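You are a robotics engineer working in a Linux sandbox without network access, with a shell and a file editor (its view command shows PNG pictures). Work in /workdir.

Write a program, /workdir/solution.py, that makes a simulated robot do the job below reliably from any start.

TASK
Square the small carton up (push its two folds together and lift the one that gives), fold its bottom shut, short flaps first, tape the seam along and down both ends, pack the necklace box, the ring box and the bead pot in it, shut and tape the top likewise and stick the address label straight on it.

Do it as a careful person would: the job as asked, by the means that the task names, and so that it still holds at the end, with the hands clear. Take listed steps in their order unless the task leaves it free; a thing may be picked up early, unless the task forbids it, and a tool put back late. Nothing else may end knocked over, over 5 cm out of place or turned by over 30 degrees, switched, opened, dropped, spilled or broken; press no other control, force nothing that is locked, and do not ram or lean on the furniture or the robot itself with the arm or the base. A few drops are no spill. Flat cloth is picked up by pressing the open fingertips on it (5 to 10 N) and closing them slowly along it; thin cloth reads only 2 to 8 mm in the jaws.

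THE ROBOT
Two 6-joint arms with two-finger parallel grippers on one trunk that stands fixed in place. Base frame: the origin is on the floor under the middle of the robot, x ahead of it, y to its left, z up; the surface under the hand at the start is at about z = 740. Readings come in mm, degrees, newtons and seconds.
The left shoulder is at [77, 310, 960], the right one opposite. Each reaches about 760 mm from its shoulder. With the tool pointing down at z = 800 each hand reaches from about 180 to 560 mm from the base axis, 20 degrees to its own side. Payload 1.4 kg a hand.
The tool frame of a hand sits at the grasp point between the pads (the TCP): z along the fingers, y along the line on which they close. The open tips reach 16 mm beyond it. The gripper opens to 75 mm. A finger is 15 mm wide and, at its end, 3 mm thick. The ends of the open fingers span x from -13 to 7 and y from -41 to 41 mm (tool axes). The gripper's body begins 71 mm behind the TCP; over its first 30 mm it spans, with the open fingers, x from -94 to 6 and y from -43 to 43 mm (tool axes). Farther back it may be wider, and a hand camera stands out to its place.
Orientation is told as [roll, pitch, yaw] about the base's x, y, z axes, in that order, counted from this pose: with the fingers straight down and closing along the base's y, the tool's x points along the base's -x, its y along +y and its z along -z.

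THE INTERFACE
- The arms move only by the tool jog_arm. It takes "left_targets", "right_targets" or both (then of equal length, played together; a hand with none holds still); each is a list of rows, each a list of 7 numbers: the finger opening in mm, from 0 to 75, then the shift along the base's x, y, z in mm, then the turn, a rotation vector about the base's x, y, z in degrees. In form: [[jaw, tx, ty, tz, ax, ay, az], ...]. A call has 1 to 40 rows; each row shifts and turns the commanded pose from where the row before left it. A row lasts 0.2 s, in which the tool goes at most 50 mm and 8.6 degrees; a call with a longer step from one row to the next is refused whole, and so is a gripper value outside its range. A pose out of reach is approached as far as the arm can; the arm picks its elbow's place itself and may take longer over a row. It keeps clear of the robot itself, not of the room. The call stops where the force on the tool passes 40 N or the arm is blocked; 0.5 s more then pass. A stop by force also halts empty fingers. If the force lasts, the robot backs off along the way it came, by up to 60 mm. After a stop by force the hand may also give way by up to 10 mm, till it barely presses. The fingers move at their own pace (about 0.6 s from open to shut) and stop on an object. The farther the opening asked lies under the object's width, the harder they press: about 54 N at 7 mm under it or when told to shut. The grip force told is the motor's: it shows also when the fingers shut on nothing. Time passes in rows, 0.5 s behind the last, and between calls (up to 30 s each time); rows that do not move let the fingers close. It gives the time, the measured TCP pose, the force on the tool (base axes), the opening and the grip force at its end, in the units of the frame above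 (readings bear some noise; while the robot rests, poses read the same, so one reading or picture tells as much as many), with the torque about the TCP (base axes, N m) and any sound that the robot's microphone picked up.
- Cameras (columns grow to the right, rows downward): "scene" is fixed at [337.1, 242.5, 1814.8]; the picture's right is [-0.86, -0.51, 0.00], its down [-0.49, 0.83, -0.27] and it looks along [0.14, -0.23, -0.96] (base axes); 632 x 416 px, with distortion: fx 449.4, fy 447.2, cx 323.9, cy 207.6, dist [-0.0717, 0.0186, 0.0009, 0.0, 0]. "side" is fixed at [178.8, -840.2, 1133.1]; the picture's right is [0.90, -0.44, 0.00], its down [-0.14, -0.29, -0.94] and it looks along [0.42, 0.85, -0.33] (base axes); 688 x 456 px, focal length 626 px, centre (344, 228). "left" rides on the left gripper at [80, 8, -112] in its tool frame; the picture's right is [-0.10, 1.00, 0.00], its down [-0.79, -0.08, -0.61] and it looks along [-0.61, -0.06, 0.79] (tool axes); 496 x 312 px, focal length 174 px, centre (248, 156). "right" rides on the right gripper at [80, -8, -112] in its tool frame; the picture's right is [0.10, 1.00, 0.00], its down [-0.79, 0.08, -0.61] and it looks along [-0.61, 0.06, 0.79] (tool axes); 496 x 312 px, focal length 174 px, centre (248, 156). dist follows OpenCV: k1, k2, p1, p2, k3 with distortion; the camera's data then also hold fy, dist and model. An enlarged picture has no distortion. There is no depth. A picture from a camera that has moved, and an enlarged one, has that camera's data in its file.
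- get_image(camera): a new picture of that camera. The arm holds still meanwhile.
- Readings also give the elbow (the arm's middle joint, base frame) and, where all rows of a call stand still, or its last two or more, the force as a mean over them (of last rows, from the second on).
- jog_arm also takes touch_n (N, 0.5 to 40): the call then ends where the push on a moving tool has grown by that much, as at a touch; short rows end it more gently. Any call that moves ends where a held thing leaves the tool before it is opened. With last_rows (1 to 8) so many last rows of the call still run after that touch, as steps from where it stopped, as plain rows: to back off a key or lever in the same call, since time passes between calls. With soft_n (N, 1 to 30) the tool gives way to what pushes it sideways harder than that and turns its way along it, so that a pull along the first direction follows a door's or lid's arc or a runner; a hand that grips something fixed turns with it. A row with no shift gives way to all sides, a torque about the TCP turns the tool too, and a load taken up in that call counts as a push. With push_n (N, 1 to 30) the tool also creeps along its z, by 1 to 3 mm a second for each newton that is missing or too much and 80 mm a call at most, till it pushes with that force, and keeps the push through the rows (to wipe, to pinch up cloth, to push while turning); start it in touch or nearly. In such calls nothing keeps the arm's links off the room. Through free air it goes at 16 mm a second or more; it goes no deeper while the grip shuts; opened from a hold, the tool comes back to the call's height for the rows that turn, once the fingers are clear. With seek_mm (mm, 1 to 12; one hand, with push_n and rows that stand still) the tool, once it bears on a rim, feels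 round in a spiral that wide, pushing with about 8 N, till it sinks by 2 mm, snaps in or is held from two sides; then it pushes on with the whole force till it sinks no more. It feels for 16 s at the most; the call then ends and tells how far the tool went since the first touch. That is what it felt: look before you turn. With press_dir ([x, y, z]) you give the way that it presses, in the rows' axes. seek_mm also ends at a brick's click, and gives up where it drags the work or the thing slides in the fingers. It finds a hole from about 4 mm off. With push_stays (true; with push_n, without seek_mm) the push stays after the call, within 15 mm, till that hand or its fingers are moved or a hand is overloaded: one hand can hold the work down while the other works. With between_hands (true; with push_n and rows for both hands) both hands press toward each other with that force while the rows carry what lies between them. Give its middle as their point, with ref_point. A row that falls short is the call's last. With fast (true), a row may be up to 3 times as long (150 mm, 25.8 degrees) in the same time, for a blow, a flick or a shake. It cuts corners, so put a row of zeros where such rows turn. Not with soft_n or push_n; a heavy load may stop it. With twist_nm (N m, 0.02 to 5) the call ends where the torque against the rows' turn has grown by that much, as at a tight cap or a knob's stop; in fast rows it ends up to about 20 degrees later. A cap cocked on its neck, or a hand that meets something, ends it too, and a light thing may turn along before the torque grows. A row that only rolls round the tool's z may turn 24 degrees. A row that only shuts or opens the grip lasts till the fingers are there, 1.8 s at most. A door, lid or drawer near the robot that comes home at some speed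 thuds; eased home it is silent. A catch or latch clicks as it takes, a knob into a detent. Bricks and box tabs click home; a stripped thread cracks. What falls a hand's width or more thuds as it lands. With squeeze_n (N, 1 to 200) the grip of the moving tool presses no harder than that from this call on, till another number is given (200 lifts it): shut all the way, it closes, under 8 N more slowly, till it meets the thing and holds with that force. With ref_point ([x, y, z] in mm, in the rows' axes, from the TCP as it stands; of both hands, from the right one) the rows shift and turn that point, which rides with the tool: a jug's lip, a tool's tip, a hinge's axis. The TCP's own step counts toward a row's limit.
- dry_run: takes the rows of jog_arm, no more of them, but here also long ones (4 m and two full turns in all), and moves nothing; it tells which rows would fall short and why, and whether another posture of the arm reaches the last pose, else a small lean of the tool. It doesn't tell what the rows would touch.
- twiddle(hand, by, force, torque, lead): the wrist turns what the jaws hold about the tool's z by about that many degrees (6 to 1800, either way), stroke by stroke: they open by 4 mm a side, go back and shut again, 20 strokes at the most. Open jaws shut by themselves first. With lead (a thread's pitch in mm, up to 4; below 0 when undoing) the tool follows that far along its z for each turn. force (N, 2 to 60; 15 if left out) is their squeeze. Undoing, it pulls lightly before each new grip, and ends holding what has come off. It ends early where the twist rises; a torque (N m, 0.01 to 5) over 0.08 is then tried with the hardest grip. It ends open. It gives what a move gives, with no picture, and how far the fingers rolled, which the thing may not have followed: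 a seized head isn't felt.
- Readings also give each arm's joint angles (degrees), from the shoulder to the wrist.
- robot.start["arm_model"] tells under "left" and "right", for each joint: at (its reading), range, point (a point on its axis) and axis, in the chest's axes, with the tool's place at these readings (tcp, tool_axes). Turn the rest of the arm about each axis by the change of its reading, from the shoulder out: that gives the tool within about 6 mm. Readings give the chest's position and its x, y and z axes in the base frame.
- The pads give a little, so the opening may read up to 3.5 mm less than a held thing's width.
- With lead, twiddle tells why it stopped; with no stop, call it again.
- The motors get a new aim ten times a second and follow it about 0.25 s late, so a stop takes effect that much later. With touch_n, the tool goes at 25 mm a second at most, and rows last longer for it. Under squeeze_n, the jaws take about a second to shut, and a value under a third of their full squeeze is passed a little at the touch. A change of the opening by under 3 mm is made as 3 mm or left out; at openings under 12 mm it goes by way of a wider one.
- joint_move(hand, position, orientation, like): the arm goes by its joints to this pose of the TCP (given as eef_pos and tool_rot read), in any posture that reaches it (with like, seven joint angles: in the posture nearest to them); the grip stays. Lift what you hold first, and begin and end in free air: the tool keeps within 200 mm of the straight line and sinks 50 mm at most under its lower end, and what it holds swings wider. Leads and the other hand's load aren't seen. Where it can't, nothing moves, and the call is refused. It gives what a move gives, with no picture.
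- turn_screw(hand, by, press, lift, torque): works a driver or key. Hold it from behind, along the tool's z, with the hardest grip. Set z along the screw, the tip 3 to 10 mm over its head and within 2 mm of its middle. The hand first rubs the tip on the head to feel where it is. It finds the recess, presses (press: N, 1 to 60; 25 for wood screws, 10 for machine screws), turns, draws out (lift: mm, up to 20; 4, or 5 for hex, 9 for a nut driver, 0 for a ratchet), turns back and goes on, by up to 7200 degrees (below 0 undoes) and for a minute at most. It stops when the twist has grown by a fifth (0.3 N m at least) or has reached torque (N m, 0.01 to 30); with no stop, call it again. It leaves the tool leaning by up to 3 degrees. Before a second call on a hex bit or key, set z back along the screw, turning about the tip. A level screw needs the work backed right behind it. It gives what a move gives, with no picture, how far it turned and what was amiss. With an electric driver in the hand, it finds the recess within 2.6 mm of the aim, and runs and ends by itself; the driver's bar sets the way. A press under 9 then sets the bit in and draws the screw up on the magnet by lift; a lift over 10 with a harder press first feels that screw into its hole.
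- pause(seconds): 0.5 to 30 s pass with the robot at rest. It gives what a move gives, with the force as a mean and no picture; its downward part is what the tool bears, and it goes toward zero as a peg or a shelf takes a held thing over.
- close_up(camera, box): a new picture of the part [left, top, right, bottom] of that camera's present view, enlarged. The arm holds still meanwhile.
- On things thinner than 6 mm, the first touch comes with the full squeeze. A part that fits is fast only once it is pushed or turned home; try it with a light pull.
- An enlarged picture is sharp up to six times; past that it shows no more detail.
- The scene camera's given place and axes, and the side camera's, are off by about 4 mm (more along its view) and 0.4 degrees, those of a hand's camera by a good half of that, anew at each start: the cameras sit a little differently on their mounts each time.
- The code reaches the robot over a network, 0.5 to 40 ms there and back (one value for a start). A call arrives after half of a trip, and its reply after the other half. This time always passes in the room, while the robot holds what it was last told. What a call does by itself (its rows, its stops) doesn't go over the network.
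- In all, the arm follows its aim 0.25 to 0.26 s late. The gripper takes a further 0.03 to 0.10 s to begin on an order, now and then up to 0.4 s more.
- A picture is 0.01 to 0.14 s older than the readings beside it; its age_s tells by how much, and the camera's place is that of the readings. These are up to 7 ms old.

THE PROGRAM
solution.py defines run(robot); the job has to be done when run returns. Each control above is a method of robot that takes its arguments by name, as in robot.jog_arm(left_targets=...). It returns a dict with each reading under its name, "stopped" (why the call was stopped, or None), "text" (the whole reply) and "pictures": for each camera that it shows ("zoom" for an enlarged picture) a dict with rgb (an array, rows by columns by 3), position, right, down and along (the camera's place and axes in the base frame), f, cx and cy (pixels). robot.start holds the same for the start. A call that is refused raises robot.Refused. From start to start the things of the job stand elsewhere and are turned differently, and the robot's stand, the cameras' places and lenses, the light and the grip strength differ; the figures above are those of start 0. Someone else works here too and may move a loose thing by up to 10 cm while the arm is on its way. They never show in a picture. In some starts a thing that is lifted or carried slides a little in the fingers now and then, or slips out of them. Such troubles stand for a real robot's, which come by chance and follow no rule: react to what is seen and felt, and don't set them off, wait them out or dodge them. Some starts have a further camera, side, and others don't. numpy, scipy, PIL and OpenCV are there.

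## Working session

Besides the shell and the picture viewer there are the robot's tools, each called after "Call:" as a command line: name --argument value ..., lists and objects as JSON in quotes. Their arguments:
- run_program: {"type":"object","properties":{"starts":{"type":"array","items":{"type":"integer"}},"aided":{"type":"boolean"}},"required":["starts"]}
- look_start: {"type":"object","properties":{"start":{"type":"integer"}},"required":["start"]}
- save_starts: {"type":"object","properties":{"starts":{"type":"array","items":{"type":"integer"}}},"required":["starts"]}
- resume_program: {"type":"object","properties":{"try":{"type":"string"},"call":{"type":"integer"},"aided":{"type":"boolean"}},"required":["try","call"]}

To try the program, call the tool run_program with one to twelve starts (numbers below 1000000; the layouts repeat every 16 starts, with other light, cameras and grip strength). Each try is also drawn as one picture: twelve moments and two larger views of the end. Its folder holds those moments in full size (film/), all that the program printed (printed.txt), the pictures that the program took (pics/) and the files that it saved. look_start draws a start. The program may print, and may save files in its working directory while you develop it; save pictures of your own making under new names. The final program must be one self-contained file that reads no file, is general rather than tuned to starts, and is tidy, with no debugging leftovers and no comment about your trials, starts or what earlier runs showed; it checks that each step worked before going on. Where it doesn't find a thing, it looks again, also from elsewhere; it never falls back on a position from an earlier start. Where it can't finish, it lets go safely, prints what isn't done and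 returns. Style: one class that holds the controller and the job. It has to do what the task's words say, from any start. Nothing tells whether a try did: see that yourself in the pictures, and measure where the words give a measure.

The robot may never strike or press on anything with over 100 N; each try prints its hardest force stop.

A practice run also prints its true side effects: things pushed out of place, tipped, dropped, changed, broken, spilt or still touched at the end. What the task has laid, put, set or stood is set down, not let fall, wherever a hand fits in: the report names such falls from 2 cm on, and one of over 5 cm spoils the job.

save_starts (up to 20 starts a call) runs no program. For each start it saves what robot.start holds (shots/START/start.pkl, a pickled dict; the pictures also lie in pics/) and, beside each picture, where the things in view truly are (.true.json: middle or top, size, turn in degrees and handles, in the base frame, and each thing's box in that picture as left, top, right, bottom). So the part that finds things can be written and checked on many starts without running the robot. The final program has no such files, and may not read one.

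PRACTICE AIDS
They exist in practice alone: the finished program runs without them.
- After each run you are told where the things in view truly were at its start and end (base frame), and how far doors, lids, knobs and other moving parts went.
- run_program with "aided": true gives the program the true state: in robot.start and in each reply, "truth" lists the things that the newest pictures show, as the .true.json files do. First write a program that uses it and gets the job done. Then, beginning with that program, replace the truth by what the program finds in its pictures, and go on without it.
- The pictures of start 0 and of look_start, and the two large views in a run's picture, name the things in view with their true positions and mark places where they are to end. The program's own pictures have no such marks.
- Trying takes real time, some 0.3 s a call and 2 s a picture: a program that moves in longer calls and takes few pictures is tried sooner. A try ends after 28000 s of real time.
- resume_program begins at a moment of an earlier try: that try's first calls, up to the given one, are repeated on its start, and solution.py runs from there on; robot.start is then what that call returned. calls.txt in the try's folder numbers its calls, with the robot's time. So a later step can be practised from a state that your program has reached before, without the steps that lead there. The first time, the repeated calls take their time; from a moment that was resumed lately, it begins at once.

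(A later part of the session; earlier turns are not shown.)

```bash
cd /workdir; for r in 169 170; do cat runs/${r}_start*/log.txt | grep -v "in hand" | cut -c1-260; done
```

```text
STEP #177 357s square the carton up
reopen (array([ 482.8, -162.9,  -67.5,   90. ,   68.1]), np.float32(0.048)) (array([ 483. , -163.2,  -67.5,   90. ,   68.6]), np.float32(0.048)) (array([ 483.2, -163.5,  -67.5,   90. ,   69.1]), np.float32(0.048)) (array([ 483. , -163.2,  -67.5,   90. ,   68.3
confirm 0
   m#192 0.02 [ 452 -100  -65   90    7    0    0    0    0    0]  wall 79.7 bot 0 0 1 0 top 0 0 1 0
STEP #193 395s stand the carton with its bottom up
pinch (27, 60, 0) 6
confirm 0
   m#203 0.10 [ 469 -172  -54    0  -25    0    0    0   -3    0]  wall 65.5 bot 0 0 1 -5 top 0 0 2 0
STEP #204 422s fold the bottom's right flap
confirm 0
   m#213 0.12 [ 480 -187  -55    0   -2    0   70    0   -3    0]  wall 87.2 bot 0 70 1 -5 top 0 0 1 0
STEP #214 453s fold the bottom's left flap
halt
END cpu 5.36
STEP #177 397s tape the bottom
seen tape gun [ 454.5 -565.5   20.     0.     0. ] 0.03
seen tape gun [ 454.2 -565.6   20.     0.     0. ] 0.02
      t#187 took tape gun 21.8 52.9
confirm 0
      t#197 [135. -46.  92.] -0.3 [140.1   0.8 -42.9] F [-0.8 -0.6 -1.4]
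      t#199 [122. -46.  92.] -1.4 [126.5   2.7 -42. ] F [-3.1 -1.2 -1. ]
      t#201 [115.5 -46.   92. ] -1.8 [121.9   1.1 -42.6] F [-0.9  0.3 -1.1]
   !#203 heard: rip
      t#203 [115.5 -46.   92.   -5. ] -2.7 [117.3   2.  -40.9] F [-4.   1.6 -0.5]
   !#205 heard: rip
      t#205 [115.5 -18.   90.   -5.   -1. ] -3.4 [117.6   2.  -14.5] F [-5.   0.3 -0.1]
      t#207 [117.6 -11.   88.   -3.5  -1. ] -4.6 [119.1   2.9  -4.9] F [-3.5  0.4  0.1]
      t#209 [117.6  -5.   88.   -3.   -1. ] -5.6 [117.8   2.4   4.2] F [-3.3 -0.6 -2.3]
      t#211 [117.6   0.   88.   -2.5  -1. ] -7.1 [110.9   3.8  12.2] F [-0.5 -0.5 -2.1]
   !#213 heard: rip
      t#213 [117.6   4.   88.   -2.5  -1. ] -8.0 [103.2   2.3  15.5] F [ 0.   0.6 -1.3]
      t#215 [117.6   8.   88.   -2.5  -1. ] -7.0 [91.1 -2.5 15.7] F [-1.6 -0.1 -0.6]
   !#217 heard: rip
      t#217 [91.1 12.  88.  -1.   4. ] 0.3 [80.5 -0.7 14.5] F [-2.  -1.  -7.9]
   !#219 heard: rip
      t#219 [60. 12. 88. -1.  8.] 0.9 [54.5 -1.5 13.5] F [-0.5 -0.8 -8.9]
   !#221 heard: rip
   !#223 heard: rip
      t#223 [30. 12. 79. -1.  9.] 0.6 [23.9  0.5 14.2] F [ -0.6  -0.1 -10.8]
   !#225 heard: rip
      t#225 [ 0. 12. 70. -1.  9.] -0.6 [-4.9  3.2 15.4] F [-0.8 -0.3 -9.8]
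   !#227 heard: rip
      t#227 [-30.  12.  59.  -1.   9.] -1.5 [-32.    2.2  15.1] F [ -1.2  -1.3 -10.1]
   !#229 heard: rip
      t#229 [-55.  12.  50.  -1.   9.] -1.9 [-58.2   0.9  15. ] F [ -0.5  -0.  -10.5]
   !#231 heard: rip
      t#231 [-74.  12.  36.  -1.   7.] -2.4 [-78.6   1.3  15.8] F [-0.4 -0.1 -8.2]
   !#233 heard: rip
      t#233 [-82.  12.  36.  -1.   6.] -2.9 [-85.8   1.3  15.8] F [-0.6  1.2 -6.6]
      t#235 [-87.  12.  36.  -1.   6.] -3.4 [-90.8   1.4  16.1] F [-1.4  1.  -6.1]
      t#237 [-92.  12.  36.  -1.   6.] -4.1 [-95.1   1.7  15.7] F [-0.6 -0.1 -6.7]
      t#239 [-97.   12.   36.   -1.    4.5] -4.5 [-102.4    1.    16. ] F [ 0.7  1.6 -6.3]
      t#241 [-102.    12.    36.    -1.     4.5] -4.0 [-121.5   -1.4   -8.9] F [ 0.  -1.5 -1.5]
      t#243 [-115.5  -12.    36.     1.5    1. ] 1.1 [-113.6   -2.6  -11.6] F [-0.4  0.3 -1.4]
   !#245 heard: rip
      t#245 [-115.5  -14.    36.     6.5    1. ] 2.9 [-109.8   -4.7  -11.9] F [ 5.4  0.1 -1.5]
   !#247 heard: rip
      t#247 [-115.5  -29.    38.     6.5    1. ] 3.9 [-109.8   -2.5  -23. ] F [ 5.5  0.4 -1.7]
   !#249 heard: rip
      t#249 [-115.5  -44.    42.     6.5    1. ] 3.8 [-109.2    0.4  -40.5] F [ 5.8 -1.3 -0.7]
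   !#251 heard: snap
      t#251 [-115.5  -44.    55.     5.     1. ] 3.4 [-109.8    1.   -41.4] F [ 4.7  0.1 -0.1]
      t#253 [-115.5  -44.    55. ] 0.9 [-116.2    6.3  -39.8] F [-0.   0.4  0.1]
      t#255 [-145.  -44.   55.] -0.3 [-146.2    3.   -39.4] F [ 0.3  0.2 -0.5]
   m#266 0.03 [ 441 -114  -38    0    0   90   90   90   90    0]  wall 89.1 bot 90 90 90 90 top 0 0 1 0
tape [17 16 17 18 17 17 19 19 19 19 19 19 19 20 19 19 19 20 20 19 19 20 20 20 20]
tape [20 21 21 21 21 21 21 21]
tape [16 16 15 15 16 16 16 15]
   m#274 0.03 [ 441 -114  -38    0    0   90   90   90   90    0]  wall 89.1 bot 90 90 90 90 top 0 0 1 0
STEP #275 543s slide the carton to where it can roll the carton over
halt
END cpu 9.86
```

```bash
cd /workdir && cat mk.sh && wc -l src/*.py && grep -n "log(" src/[0-8]*.py | wc -l && grep -n "log(\|trace_label\|note_tape\|misfit" src/[0-8]*.py
```

```text
#!/bin/bash
cd /workdir; cat src/[0-8]*.py src/90_dev.py "$@" > solution.py; mkdir -p /tmp/mk; cd /tmp/mk; python3 -c "import runpy; runpy.run_path('/workdir/solution.py')" && (python3 -m pyflakes /workdir/solution.py 2>/dev/null | grep -i undefined; echo built)
   217 src/00_head.py
   104 src/05_sight.py
   179 src/06_things.py
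   253 src/10_motion.py
   311 src/20_look.py
   119 src/30_goods.py
   150 src/40_square.py
   260 src/50_carton.py
    79 src/55_pack.py
   263 src/60_tape.py
   114 src/70_label.py
   118 src/80_job.py
   122 src/90_dev.py
  2289 total
25
src/05_sight.py:82:    def misfit(x, blur):
src/05_sight.py:91:            miss, steps = misfit(x, blur), spread * 0.02 * (blur + 1)
src/05_sight.py:92:            slopes = np.column_stack([misfit(x + step, blur) - misfit(x - step, blur) if step.max() > 1e-5 else 0 * miss
src/10_motion.py:213:        if via: log('via blocked')
src/20_look.py:5:        colour = np.log(cv2.GaussianBlur(picture["rgb"].astype(np.float32), (0, 0), 0.7) + 6)
src/20_look.py:24:        top &= free & (np.abs(view.red) < 0.2) & (np.abs(view.yellow - 0.05) < 0.25) & (view.light > np.log(70))
src/20_look.py:28:        return View(*view[:4], red, yellow, light, free, np.log(255 + 6) - self.tints[camera][2])
src/20_look.py:126:        pose, _, misfit = fit(sights, kind.shape, guess, spread, shades=kind.shades)
src/20_look.py:130:            misfit = max(misfit, 0.55 * ((handle > 0.7).sum() < 3))
src/20_look.py:131:        return pose, misfit
src/20_look.py:137:            pose, misfit = self.locate(name, [view], (*guess[:3], *rest), reach, but=("flat carton",) * (name in GOODS))
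src/20_look.py:138:            found.append((pose, misfit + 0.04 * any(rest)))
src/20_look.py:139:            if misfit < 0.12:
src/20_look.py:149:        pose, misfit = self.spot(name, view, guess if len(guess) else MIDDLE, 1500)
src/20_look.py:150:        likely = [pose[:2]] if misfit < 0.6 else [vec(*guess[:2])] if len(guess) else []
src/20_look.py:151:        misfit += gone and norm(pose[:2] - guess[:2]) < 20
src/20_look.py:158:        while misfit > 0.4 and places:
src/20_look.py:159:            pose, misfit = self.glance(name, places.pop(0), pose[2])
src/20_look.py:160:        if misfit > 0.4:
src/20_look.py:172:            pose, misfit = self.spot(name, view, (*place, yaw), 200); log('glance', place, pose, misfit)
src/20_look.py:173:            if misfit > 0.5 or misfit < 0.3 and norm(pose[:2] - place) < 60:
src/20_look.py:176:        return pose, misfit
src/20_look.py:185:        pose, misfit = self.spot(name, self.look(hand), before, 130); log('seen', name, pose, misfit)
src/20_look.py:186:        if misfit > (0.5 if norm((pose - before)[:2]) < 12 else 0.35):
src/20_look.py:207:        wrong = cv2.morphologyEx(wrong.astype(np.uint8), cv2.MORPH_OPEN, np.ones((int(12 / pixel),) * 2)); log('confirm', round(wrong.sum() * pixel ** 2))
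src/20_look.py:219:            pose, misfit = self.locate(name, [view], (*MIDDLE, *KINDS[name].rests[0]), 1500)
src/20_look.py:220:            if misfit < 0.4:
src/20_look.py:257:        pose, misfit = self.locate("flat carton", [view], (x, y, yaw), 130, turns=30)
src/20_look.py:258:        if misfit > 0.15:
src/20_look.py:305:                change, information, misfit = fit([self.sight(view, "flat carton")], lambda _: parts, np.zeros(6),
src/20_look.py:307:                if misfit < limit:
src/40_square.py:97:            self.measure_flat(); log('dragged', path[0], goal, self.poses["flat carton"])
src/40_square.py:113:        flat = span(); log('flat', flat)
src/40_square.py:119:            self.move([stop(11, 6), stop(7, 6)], [edge(15, up=52), notch(45, 8, 1)], speed=80, rest=1); log('span', force, span())
src/40_square.py:132:        found = [self.locate("carton", views, guess, 0, (12, 12, 5, 0, 8)) for guess in guesses]; log('reopen', *[(pose[:5], round(misfit, 3)) for pose, misfit in found])
src/50_carton.py:40:        pose, misfit = match(expected)
src/50_carton.py:45:        if misfit > 0.1:
src/50_carton.py:48:            if worse < misfit - 0.015:
src/50_carton.py:49:                log('   other', other, round(worse, 3), 'against', pose, round(misfit, 3))
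src/50_carton.py:50:                pose, misfit = other, worse
src/50_carton.py:53:            self.know("flat carton", flat if worse < misfit else None)
src/50_carton.py:54:            if worse < misfit:
src/50_carton.py:57:            log('   flaps', seen, 'against', pose)
src/50_carton.py:58:            pose, misfit = match(seen, 0)
src/50_carton.py:59:        self.misfit = misfit
src/50_carton.py:60:        if misfit > 0.3:
src/50_carton.py:83:                    for slant in (range(15, 43, 3) if tilt else (0, -8, 8))), key=room); log('pinch', grip, room(grip))
src/50_carton.py:146:            log('bend', steps[-1], self.width("left"), self.pose("left")[0] - self.way["left"].p, turn_vector(self.pose("left")[1] @ self.way["left"].R.T))
src/50_carton.py:208:        room, hands, path = max(found, key=lambda option: option[0]); log('axle', len(found), room)
src/50_carton.py:246:        _, hand, way, path = max(found, key=lambda option: option[0]); log('shove', hand, path[0], path[-1])
src/55_pack.py:40:            miss = self.tip("right") - self.way["right"].p - self.way["right"].R @ TIP; log('down', along, miss @ np.column_stack([seam, across, Z]))
src/55_pack.py:68:        pose, _, misfit = min((fit([sight], shape, guess, (12, 12, 6)) for guess in guesses), key=lambda found: found[2])
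src/55_pack.py:69:        log('inside', name, (pose[:3] - (x, y, yaw)) @ turn(Z, yaw), pose[3], misfit)
src/55_pack.py:70:        if misfit < 0.5 or felt:
src/55_pack.py:71:            self.packed[name] = pose if misfit < 0.5 else vec(*place, yaw, 0)
src/60_tape.py:68:            change, _, misfit = fit([sight], shape, change, (10, 6, 2, 1, 1, 6), blurs, shades=KINDS["tape gun"].shades)
src/60_tape.py:69:        log('      t#in hand', change, misfit, (shape(change)[2] - shape(0 * change)[2]).mean(axis=0) @ R @ self.grip[1].T)
src/60_tape.py:71:        if misfit < 0.1 and norm(shape(change)[2] - shape(0 * change)[2]).max() > 8:
src/60_tape.py:72:            self.hold_gun(slid(change)); log('SLID', change, misfit)
src/60_tape.py:149:        log('tow', pose, goal)
src/60_tape.py:186:            aside = np.clip(aside - 0.4 * off, -10, 10); self.note_tape(f'{vec(*step)} {aside:.1f}', vec(along, off, up))
src/60_tape.py:252:            log('tape', ((red + 0.25 * np.maximum(light, 0)) * 100).round().astype(int))
src/70_label.py:16:            pose, misfit = self.locate("label", [look()], feeder, 130, but=("feeder",))
src/70_label.py:17:            if misfit < 0.2:
src/70_label.py:87:        pose, _, misfit = fit([self.sight(view, "label", ("feeder", "carton"))], hanging, (*self.tip("left")[:2], yaw), (8, 8, 5))
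src/70_label.py:88:        if misfit > 0.3:
src/70_label.py:92:        miss, askew = (vec(*pose[:2], 0) - self.tip("left")) * vec(1, 1, 0), pose[2] - yaw; self.trace_label('fit', miss, askew, misfit)
src/70_label.py:99:        self.go("left", [lay(-58, 14, 12), lay(-90, 40, 12)], speed=25); self.trace_label('away')
src/70_label.py:112:        pose, _, misfit = fit([sight], lambda pose: [part + Z * (middle[2] - LABEL_HEIGHT) for part in KINDS["label"].shape(pose)],
src/70_label.py:113:                              (*middle[:2], yaw), (12, 12, 6)); log('label', pose - (*middle[:2], yaw), misfit); self.trace_label('end')
src/70_label.py:114:        return misfit < 0.2 and abs(pose[2] - yaw) < 6
src/80_job.py:57:                pose, misfit = self.locate(name, [view], self.poses[name], within, turns=None if name in GOODS else 45)
src/80_job.py:58:                if misfit < 0.35:
src/80_job.py:60:                        self.know(name, pose); log('moved', name, pose, misfit)
```

```bash
cd /workdir && cat src/90_dev.py && cat dev/go.py && cat dev/r.py dev/a.py
```

```text
# ======================================================================== development only
import os, pickle, json, warnings, time, traceback
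warnings.simplefilter('ignore')
np.set_printoptions(precision=1, suppress=True, linewidth=200)
_log = open('log.txt', 'w')
def log(*a): print(*[round(float(x), 2) if isinstance(x, (float, np.floating)) else x for x in a], file=_log, flush=True)
class _P(pickle.Pickler):
    def persistent_id(self, o):
        if isinstance(o, type) and globals().get(o.__name__) is o and o.__module__ == Packer.__module__: return o.__name__
class _U(pickle.Unpickler):
    def persistent_load(self, n): return globals()[n]
VERBOSE = [False]; STOP = [None]; TRACE = [None]
class Halt(Exception): pass
class Dev(Packer):
    def __init__(self, robot):
        self.n = 0; self.truth = {}; self.cams = dict(robot.start.get('pictures') or {}); self.offset = None; self.misfit = 0
        if 'scene' not in self.cams: robot.start['pictures'] = {'scene': None}
        super().__init__(robot); self.note(robot.start)
    def note(self, r):
        for t in r.get('truth') or []: self.truth[t['name']] = dict(t, n=self.n)
    def call(self, name, **kw):
        self.n += 1; r = super().call(name, **kw); self.note(r)
        if name == 'get_image': self.cams[kw['camera']] = r['pictures'][kw['camera']]
        if name == 'jog_arm':
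            for l in r['text'].split('\n'):
                if l and not l.startswith(('time_s', 'left_', 'right_', 'chest', 'truth', 'stops so far')) and 'joints allow' not in l: log(f'   !#{self.n}', l[:230])
        return r
    def move(self, left=None, right=None, **kw):
        for h, ws in (('left', left), ('right', right)):
            for w in ([] if ws is None else [ws] if isinstance(ws, Way) else ws):
                q = self.joints(h, w); sl = leeway(h, q)
                if sl < 0.5: log(f'   IK#{self.n+1}', h, w.p, q, round(sl, 1))
        try: return super().move(left, right, **kw)
        finally:
            if VERBOSE[0]: self.show(hands=[h for h, w in (('left', left), ('right', right)) if w is not None])
            names = [f.name for f in traceback.extract_stack()]
            if TRACE[0] in names and not {'travel', *TRACE[1:]} & set(names): self.trace(f'#{self.n}')
    def show(self, tag='', hands=SIDE):
        for h in hands:
            p, R = self.pose(h); w = self.way[h]
            log(f"#{self.n} {tag} {h[0]} tip={self.tip(h)} err={p+R@TIP-w.p-w.R@TIP} dr={np.linalg.norm(turn_vector(R@w.R.T)):.1f} F={-np.array(self.read[h+'_ft_force'])} want={w.force} w={self.read[h+'_width']} q={joints_for(h,*self.reading(h)).round()}")
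    def pic(self, cam): return self.call('get_image', camera=cam)['pictures'][cam]
    def peek(self, cam, P, size):
        if cam not in self.cams: self.pic(cam)
        c = self.cams[cam]; d = P - c['position']; z = d @ c['along']; u = c['cx'] + c['f'] * (d @ c['right']) / z; v = c['cy'] + c['f'] * (d @ c['down']) / z
        k = c['f'] * size / 2 / z; H, W = c['rgb'].shape[:2]
        return self.call('close_up', camera=cam, box=[int(max(0, u - k * W / H)), int(max(0, v - k)), int(min(W, u + k * W / H)), int(min(H, v + k))])['pictures']['zoom']
    def ang(self):
        T = self.truth; g = lambda n: T.get('small carton ' + n, {}).get('now'); r = lambda e: ' '.join(str(None if g(x + e) is None else round(g(x + e))) for x in ('left', 'right', 'front', 'back'))
        return f"wall {g('left wall')} bot {r(' bottom flap')} top {r(' top flap')}"
    def save(self, name, **kw):
        _P(open(f'/workdir/ck/{name}.pkl', 'wb')).dump(({k: v for k, v in self.__dict__.items() if k not in ('robot', 'last') and not callable(v)}, kw))
    def restore(self, name):
        d, kw = _U(open(f'/workdir/ck/{name}.pkl', 'rb')).load(); self.__dict__.update(d); g = self.poses.get('tape gun')
        if g is not None and len(g) == 3: self.know('tape gun', (*g, 0, 0))
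        if self.gun_home is not None and len(self.gun_home) == 3: self.gun_home = vec(*self.gun_home, 0, 0)
        return kw
    def true_frame(self):
        T = {k[13:]: np.array(t['centre']) for k, t in self.truth.items() if k.startswith('small carton') and 'centre' in t and t['n'] == self.n}
        P = {k[13:]: np.array(t['pivot']) for k, t in self.truth.items() if k.endswith('flap') and t['n'] == self.n}
        M = {'': (0, 0, -71.7), 'back wall': (0, 0, 71.7), 'left wall': (-101.7, 0, 0), 'right wall': (101.7, 0, 0)}
        a = [M[k] for k in M if k in T]; b = [T[k] for k in M if k in T]
        for k, p in P.items():
            s, e, _ = k.split(); m = M['' if s == 'front' else s + ' wall']; a.append((m[0], (47 if s in ('left', 'right') else 50.5) * (1 if e == 'top' else -1), m[2])); b.append(p)
        assert len(a) > 3
        a, b = np.array(a, float), np.array(b, float); R = Rotation.align_vectors(b - b.mean(0), a - a.mean(0))[0].as_matrix()
        return b.mean(0) - R @ a.mean(0), R[:, 0], R[:, 1]
    def measure_flat(self):
        super().measure_flat(); t = self.truth.get('small carton'); p = self.poses['flat carton']
        if t and self.offset is None: self.offset = (vec(*t['centre'][:2], 0), p - vec(*t['centre'][:2], nearest(t['yaw'], p[2], 180)))
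    def centre_frame(self):
        super().centre_frame(); log('frame', self.scene_error)
        if self.offset: self.offset = (self.offset[0], self.offset[1] + self.scene_error)
    def true(self, name):
        t = self.truth[name]; o, d = self.offset
        return o + turn(Z, d[2]) @ (vec(*t['centre']) - o) + vec(*d[:2], 0), t.get('yaw', 0) + d[2]
    def overview(self, *a):
        v = super().overview(*a); self.last = v; return v
    def look(self, cam):
        v = super().look(cam); self.last = v; return v
    def trace(self, tag, *a):
        self.peek('side' if 'side' in self.cams else 'scene', self.things.get('carton', self.things.get('flat carton'))[0].p + Z * 20, 400)
        log(tag, self.ang(), *[self.tip(h) for h in SIDE], [(round(norm(self.asked[h][0]-self.reading(h)[0])), round(norm(vec(*self.read[h+'_ft_force'])))) for h in SIDE], *[np.array(x) for x in a])
    def take(self, hand, name, pose):
        super().take(hand, name, pose); log(f'      t#{self.n} took', name, self.read[hand + '_width'], self.read[hand + '_grip_force'])
    def trace_label(self, tag, *a):
        if 'address label' not in self.truth: return
        t = self.truth['address label']; p, yaw = self.true('address label'); o, ex, f = self.frame()
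        if t['n'] == self.n: log(f'#{self.n}', tag, (p - self.rim()) @ np.column_stack([ex, f, Z]), nearest(yaw + 90 - self.poses['carton'][2], 0, 180), t['tilt'], t['foot_top_z'], *a)
    def note_tape(self, tag, r):
        F = -vec(*self.read['right_ft_force']) - 4.7 * Z; _, ex, f = self.frame()
        log(f'      t#{self.n}', tag, r, 'F', vec(F @ ex, F @ f, F[2]))
    def measure(self):
        try: super().measure()
        finally:
            try:
                p, ex, up = self.true_frame(); o, d = self.offset; T = turn(Z, d[2]); t = vec(*(o + T @ (p - o) + vec(*d[:2], 0))[:2], nearest(heading(T @ ex), -60, 180))
            except Exception: t = ''
            log(f'   m#{self.n} {self.misfit:.2f}', self.poses.get('carton', vec()).round().astype(int), t, self.ang())
            v = self.last; pickle.dump((tuple(v._replace(red=v.red.astype(np.float16), yellow=v.yellow.astype(np.float16), light=v.light.astype(np.float16))), dict(self.poses), dict(self.truth), self.top), open(f'v{self.n:03d}.pkl', 'wb'))
    def next_step(self):
        s = super().next_step(); self.save(f'{os.path.basename(os.getcwd())[:3]}_{start_no()}_{self.n}')
        log(f"STEP #{self.n} {self.read['time_s']:.0f}s", s and s[0])
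        if s and STOP[0] and STOP[0] in s[0]: raise Halt()
        return s
    def attempt(self, action):
        def logged():
            try: action()
            except (Trouble, self.robot.Refused) as e:
                log(f'TROUBLE #{self.n}', e, [f'{f.name}:{f.lineno}' for f in traceback.extract_tb(e.__traceback__)][1:])
                if STOP[0] == 'trouble': raise Halt()
                raise
        return super().attempt(logged)
def start_no(): return os.getcwd().split('start')[-1]
def run(robot):
    c = Dev(robot); t = time.process_time()
    try: main(c, start_no())
    except Halt: pass
    except Exception as e: log(*[f'{f.name}:{f.lineno}' for f in traceback.extract_tb(e.__traceback__)], repr(e)[:300]); print('FAILED', repr(e)[:150])
    log('END cpu', time.process_time() - t)
def main(c,n):
    c.work()
def main(c,n):
    c.restore(CK[n]); c.__dict__.setdefault("creased",set()); c.adrift=set(ADRIFT); c.work()
ADRIFT=[]
CK={'115':'166_115_177','124':'166_124_177','116':'166_116_623'}
STOP[0]=None
_ns=Dev.next_step
def _count(self,seen=[]):
    seen.append(1)
    if len(seen)>{'115':3,'124':1}[start_no()]: _ns(self); log('halt'); raise Halt()
    return _ns(self)
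Dev.next_step=_count
```

```bash
cd /workdir && cat src/00_head.py src/05_sight.py
```

```text
"""Squares a carton up, shuts and tapes its bottom, packs it, shuts and tapes its top and labels it.

Units are mm, degrees and newtons, in the robot's base frame as the scene camera sees it.
"""
import re
from collections import Counter, namedtuple
from functools import partial
from itertools import product

import cv2
import numpy as np
from scipy.optimize import least_squares
from scipy.spatial.transform import Rotation

X, Y, Z = np.eye(3)
NONE = np.zeros(3)
TABLE = 740.0
DOWN = np.diag([-1.0, 1.0, -1.0])           # tool axes with the fingers straight down
TIP = np.array([0.0, 0.0, 16.0])            # the fingertips in the tool's frame
TIPS = np.array(list(product((-8, 7), (-3, 3), (16,))), float)     # their corners, when they are shut
NIB = np.array([-8.0, -37.5, 16.0])         # the corner of an open finger that catches the flat carton's fold
LENS = np.array([80.0, 0.0, -112.0])        # a hand's camera in the tool's frame
SIDE = {"left": 1, "right": -1}
OTHER = {"left": "right", "right": "left"}

# The arms: link lengths, joint ranges and joint stiffness (N m / rad).
UPPER, FORE, LINK = 264.0, np.hypot(245, 60), 74.0
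BEND = np.degrees(np.arctan2(60, 245))
HAND = np.array([44.0, 0.0, 166.3])
RANGE = np.array([[-148, 173], [-88, 118], [2, 175], [-88, 88], [2, 178], [-118, 118]], float)
STIFF = np.array([80.0, 80.0, 80.0, 10.0, 10.0, 10.0])
LAG = 105.0         # how far a command may lie beyond the tool without the arm's being taken for blocked
# How far an arm may differ from its readings: six joint zeros, its base's place and its camera's place.
SKEW_SPREAD = np.array([0.7, 0.4, 0.5, 2.5, 1.5, 3.0, 15, 12, 4, 2.5, 2.5, 2.5])

# Where a hand is wanted: TCP, tool axes, opening, and the force and the torque about the TCP that it exerts.
Way = namedtuple("Way", "p R jaw force torque")
# A block: its middle, its axes and half of its size.
Block = namedtuple("Block", "p R half")
# A picture: the camera, three colour maps (logarithms, 0 on the table top), where the robot hides nothing,
# and the greatest light that it can show.
View = namedtuple("View", "p R f centre red yellow light free glare", defaults=(None, 1.0))

TRUNK = Block(np.zeros(3), np.eye(3), np.array([182.0, 600, 892]))          # what the robot keeps its hands out of
BULK = np.array([(0, 0, 16), *product((6, -94), (-43, 43), (-71, -101)), *product((-14, -74), (-30, 30), (-195,)),
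                 *product((80,), (-15, 15), (-112,))], float)               # the hand's outermost points


class Trouble(Exception):
    """A step has failed."""


# -------------------------------------------------------------------- geometry

def vec(*values):
    return np.array(values, float)


def norm(v):
    return np.linalg.norm(v, axis=-1)


def unit(v):
    return v / norm(v)


def sin(degrees):
    return np.sin(np.radians(degrees))


def cos(degrees):
    return np.cos(np.radians(degrees))


def heading(v):
    return np.degrees(np.arctan2(v[1], v[0]))


def level(degrees):
    """The level direction with this heading."""
    return vec(cos(degrees), sin(degrees), 0)


def nearest(angle, to, period=360):
    return to + (angle - to + period / 2) % period - period / 2


def turn(axis, degrees=1.0):
    """The matrix of a turn about an axis, or of a rotation vector in degrees."""
    return cv2.Rodrigues(np.radians(np.asarray(axis, float) * degrees))[0]


def turn_vector(R):
    return np.degrees(Rotation.from_matrix(R).as_rotvec())


def axes(z, x):
    """Tool axes with the fingers along z and the camera's side towards x."""
    z = unit(z)
    x = unit(x - z * (x @ z))
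    return np.column_stack([x, np.cross(z, x), z])


def grid(xs, ys, zs):
    return np.array(list(product(xs, ys, zs)), float)


def grown(points, by):
    return (points[:, None] + grid(*[(-by, by)] * 3)).reshape(-1, 3)


def corners(block, grow=0.0):
    return block.p + (grid(*[(-1, 1)] * 3) * (block.half + grow)) @ block.R.T


def around(points, yaw):
    """The upright block, turned by yaw, that holds some points."""
    R = turn(Z, yaw)
    low, high = (points @ R).min(axis=0), (points @ R).max(axis=0)
    return Block(R @ (low + high) / 2, R, (high - low) / 2)


def outside(points, block):
    """How far the nearest of some points lies outside a block (below 0: inside)."""
    beyond = np.abs((points - block.p) @ block.R) - block.half
    return (norm(np.maximum(beyond, 0)) + np.minimum(beyond.max(axis=1), 0)).min()


# -------------------------------------------------------------------- the arms

def joints_for(hand, p, R):
    """The joint angles for a tool pose."""
    side = SIDE[hand]
    wrist = p - R @ HAND - vec(60, 300 * side, 960)
    swing = heading(wrist)
    local = turn(Z, -swing) @ R
    pitch = np.degrees(np.arctan2(-local[2, 2], local[0, 2]))
    yaw = np.degrees(np.arcsin(np.clip(local[1, 2], -1, 1)))
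    rest = (turn(Y, pitch) @ turn(Z, yaw)).T @ local
    roll = np.degrees(np.arctan2(rest[2, 1], rest[1, 1]))
    out, up = np.hypot(*wrist[:2]) - 20 - LINK * cos(pitch), wrist[2] + LINK * sin(pitch)
    elbow = np.degrees(np.arccos(np.clip((out ** 2 + up ** 2 - UPPER ** 2 - FORE ** 2) / (2 * UPPER * FORE), -1, 1)))
    shoulder = np.degrees(np.arctan2(out, up) - np.arctan2(FORE * sin(elbow), UPPER + FORE * cos(elbow)))
    return vec(-side * swing, shoulder, elbow + BEND, pitch - (shoulder + elbow + BEND - 90), 90 + side * yaw, -side * roll)


def chain(hand, q):
    """Points on the six joints' axes, those axes, the TCP and the tool axes at some joint angles."""
    side = SIDE[hand]
    base, R1 = vec(60, 300 * side, 960), turn(Z, -side * q[0])
    shoulder = base + R1 @ vec(20, 0, 0)
    elbow = shoulder + R1 @ turn(Y, q[1]) @ vec(0, 0, UPPER)
    R3 = R1 @ turn(Y, q[1] + q[2] - 90)
    fourth = elbow + R3 @ vec(245, 0, 60)
    R4 = R3 @ turn(Y, q[3])
    wrist = fourth + R4 @ vec(LINK, 0, 0)
    R = R4 @ turn(Z, side * (q[4] - 90)) @ turn(X, -side * q[5]) @ turn(Y, 90)
    points = np.array([base, shoulder, elbow, fourth, wrist, wrist])
    hinges = np.array([-side * Z, R1[:, 1], R1[:, 1], R1[:, 1], side * R4[:, 2], -side * R[:, 2]])
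    return points, hinges, wrist + R @ HAND, R


def leeway(hand, q):
    """About how many degrees a posture keeps from the joints' ends, a stretched elbow and the robot's trunk."""
    points, _, p, R = chain(hand, q)
    trunk = min(outside(p + BULK @ R.T, TRUNK), outside(points[3:5], TRUNK) - 30)
    return min((q - RANGE[:, 0]).min(), (RANGE[:, 1] - q).min(), (q[2] - BEND - 12) / 2, trunk / 2.5)


def spine(hand, q):
    """Points along the middle of an arm, from the shoulder into the hand."""
    points, _, p, R = chain(hand, q)
    knots = [*points[1:5], p + R @ vec(0, 0, -86)]
    return np.vstack([np.linspace(a, b, count) for a, b, count in zip(knots, knots[1:], (8, 12, 4, 5))])


def hand_parts(jaw):
    """The fingers, the gripper's body, its motor and the camera as convex parts in the tool's frame."""
    sections = ((-8, 16, 3), (-25, -5, 7), (-60, -35, 15), (-100, -52, 24), (-94, -71, 24))
    fingers = [np.vstack([grid((7, x / 2, x), (s * jaw / 2, s * (jaw / 2 + thick)), (z,)) for x, z, thick in sections])
               for s in (1, -1)]
    return fingers + [grid(range(-94, 7, 20), (-43, -14, 14, 43), (-71, -101)), grid((-14, -74), (-30, 30), (-130, -166, -195)),
                      grid((10, 40, 68, 92), (-20, 20), (-100, -124))]


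def wrist_motor(hand, p, R):
    """Points of the motor that stands out from the wrist at a tool pose."""
    wrist = p - R @ HAND
    aside = level(heading(wrist - vec(60, 300 * SIDE[hand], 0)) + 90)
    out = unit(np.cross(R[:, 2], aside))
    return wrist + grid((50, 100), (-27, 27), (-27, 27)) @ np.array([out, aside, np.cross(out, aside)])


def touch(point, R, jaw=0.0, push=NONE, at=TIP):
    """The way that brings the tool's point `at` to a point and pushes there."""
    lever = R @ at
    return Way(point - lever, R, jaw, np.asarray(push, float), np.cross(lever, push) / 1000)


def grasp_axes(side, tilt=0.0, lean=0.0):
    """Tool axes for a grip from above with the camera on a side; a tilt takes the hand away from that side."""
    R = axes(-Z, side)
    return turn(R[:, 0], lean) @ turn(R[:, 1], tilt) @ R


def carried(way, pose, goal):
    """The way that goes along with a thing from one pose on the table to another."""
    T = turn(Z, goal[2] - pose[2])
    return way._replace(p=vec(*goal[:2], 0) + T @ (way.p - vec(*pose[:2], 0)), R=T @ way.R)


def between(a, b, share):
    R = turn(turn_vector(b.R @ a.R.T), share) @ a.R
    return Way(a.p + (b.p - a.p) * share, R, b.jaw, a.force + (b.force - a.force) * share,
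               a.torque + (b.torque - a.torque) * share)


# -------------------------------------------------------------------- pictures

def project(view, points):
    local = (points - view.p) @ view.R
    return local[..., :2] / np.maximum(local[..., 2:], 5) * view.f + view.centre


def on_level(view, pixel, z=TABLE):
    """The point at a height that a pixel shows."""
    ray = view.R @ vec(*(pixel - view.centre) / view.f, 1)
    return view.p + ray * (z - view.p[2]) / ray[2]


def nudged(view, change):
    """The same picture, as taken by a camera that is shifted and turned."""
    return view._replace(p=view.p + change[:3], R=turn(change[3:]) @ view.R)


def sample(view, image, points):
    """The values of an image at a sheet of points in the room."""
    where = (project(view, points) - 0.5).astype(np.float32)
    return cv2.remap(image.astype(np.float32), where[..., 0], where[..., 1], cv2.INTER_LINEAR)


def silhouette(view, parts, window=None, fine=1, shades=None):
    """The share of each pixel that convex parts cover; the window is (left, top, columns, rows, pixel size).

    Parts with shades are layers that hide each other, and the first of them is flat."""
    left, top, columns, rows, size = window or (0, 0, *view.light.shape[::-1], 1)
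    canvas = np.zeros((rows * fine, columns * fine), np.uint8)
    layers = list(zip(parts, shades or [1] * len(parts)))
    if shades and np.linalg.det(parts[0][:3] - view.p) < 0:
        layers.reverse()
    for part, shade in layers:
        points = np.clip((project(view, part) - (left, top)) * fine / size - 0.5, -8000, 8000)
        cv2.fillConvexPoly(canvas, cv2.convexHull(np.round(points * 16).astype(np.int32)), 255 * shade, cv2.LINE_8, 4)
    return cv2.resize(canvas, (columns, rows), interpolation=cv2.INTER_AREA).astype(np.float32) / 255


def search(sight, shape, guess, yaws, region, shades=None):
    """The pose, within a region of the table, at which a shape covers a mask best."""
    view, mask, known = sight
    rows, columns = np.array(mask.shape) // 2
    evidence = cv2.resize((mask * known + 0.3 * ~known).astype(np.float32), (columns, rows), interpolation=cv2.INTER_AREA)
    allowed = silhouette(view, region, (0, 0, columns, rows, 2)) > 0
    anchor = project(view, vec(*guess[:2], TABLE))
    best = (-np.inf, guess)
    for yaw in yaws:
        parts = shape([*guess[:2], yaw, *guess[3:]])
        radius = min(int(np.abs(project(view, np.vstack(parts)) - anchor).max() / 2) + 5, columns)
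        cover = silhouette(view, parts, (*(anchor - 2 * radius - 1), 2 * radius + 1, 2 * radius + 1, 2), 1, shades)
        rim = cv2.dilate(cover, np.ones((7, 7))) - cover
        score = cv2.filter2D(evidence, -1, cover / (cover.sum() + 1) - 0.5 * rim / (rim.sum() + 1), borderType=cv2.BORDER_CONSTANT)
        _, top, _, pixel = cv2.minMaxLoc(np.where(allowed, score, -1))
        if top > best[0]:
            best = (top, [*on_level(view, 2 * vec(*pixel) + 1)[:2], yaw, *guess[3:]])
    return vec(*best[1])


def fit(sights, shape, guess, spread, blurs=(7, 4, 2, 1, 1), moved=lambda view, x: view, shades=None):
    """Fit the silhouette of shape(x) to masks; a sight is a view, a mask and where that mask can be trusted.

    Those numbers of x that have no spread are kept. Gives x, its information matrix, and the share of the silhouette that is wrong
    or could not be seen."""
    guess, spread = np.array(guess, float), np.maximum(np.pad(spread, (0, len(guess) - len(spread))), 1e-6)
    crops = []
    for view, mask, known in sights:
        points = project(view, np.vstack(shape(guess)))
        extent = np.ptp(points, axis=0).max()
        low = np.maximum(points.min(axis=0) - 0.25 * extent - 6, 0).astype(int)
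        high = np.minimum(points.max(axis=0) + 0.25 * extent + 6, mask.shape[::-1]).astype(int)
        size = max(1, round((high - low).max() / 220))
        columns, rows = (high - low) // size
        if min(columns, rows) > 8:
            cut = np.s_[low[1]:low[1] + rows * size, low[0]:low[0] + columns * size]
            crops.append((view, (*low, columns, rows, size), *(
                cv2.resize(image[cut].astype(np.float32), (columns, rows), interpolation=cv2.INTER_AREA)
                for image in (mask * known, known))))
    if not crops:
        return guess, np.diag(spread ** -2), 1.0

    def misfit(x, blur):
        parts = shape(x)
        return np.concatenate([
            cv2.GaussianBlur(silhouette(moved(view, x), parts, window, 4, shades) * known - mask, (0, 0), blur)
            [::blur, ::blur].ravel() for view, window, mask, known in crops]) * blur ** 1.5

    x, free = guess.copy(), spread > 1e-5
    for blur in blurs:
        for _ in range(3):
            miss, steps = misfit(x, blur), spread * 0.02 * (blur + 1)
            slopes = np.column_stack([misfit(x + step, blur) - misfit(x - step, blur) if step.max() > 1e-5 else 0 * miss
                                      for step in np.diag(steps)]) / (2 * steps)
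            information = slopes.T @ slopes + np.diag(spread ** -2)
            x -= free * np.linalg.solve(information, slopes.T @ miss + (x - guess) / spread ** 2)
    wrong = seen = whole = 0.0
    for view, window, mask, known in crops:
        cover = silhouette(moved(view, x), shape(x), window, 4, shades)
        close = cv2.blur(cover, (max(window[2:4]) // 10,) * 2) + cover > 0.01
        wrong += np.abs(cover * known - mask)[close].sum()
        seen, whole = seen + (cover * known).sum(), whole + cover.sum()
    return x, information, wrong / seen if seen > 0.3 * whole > 0 else 1.0
```

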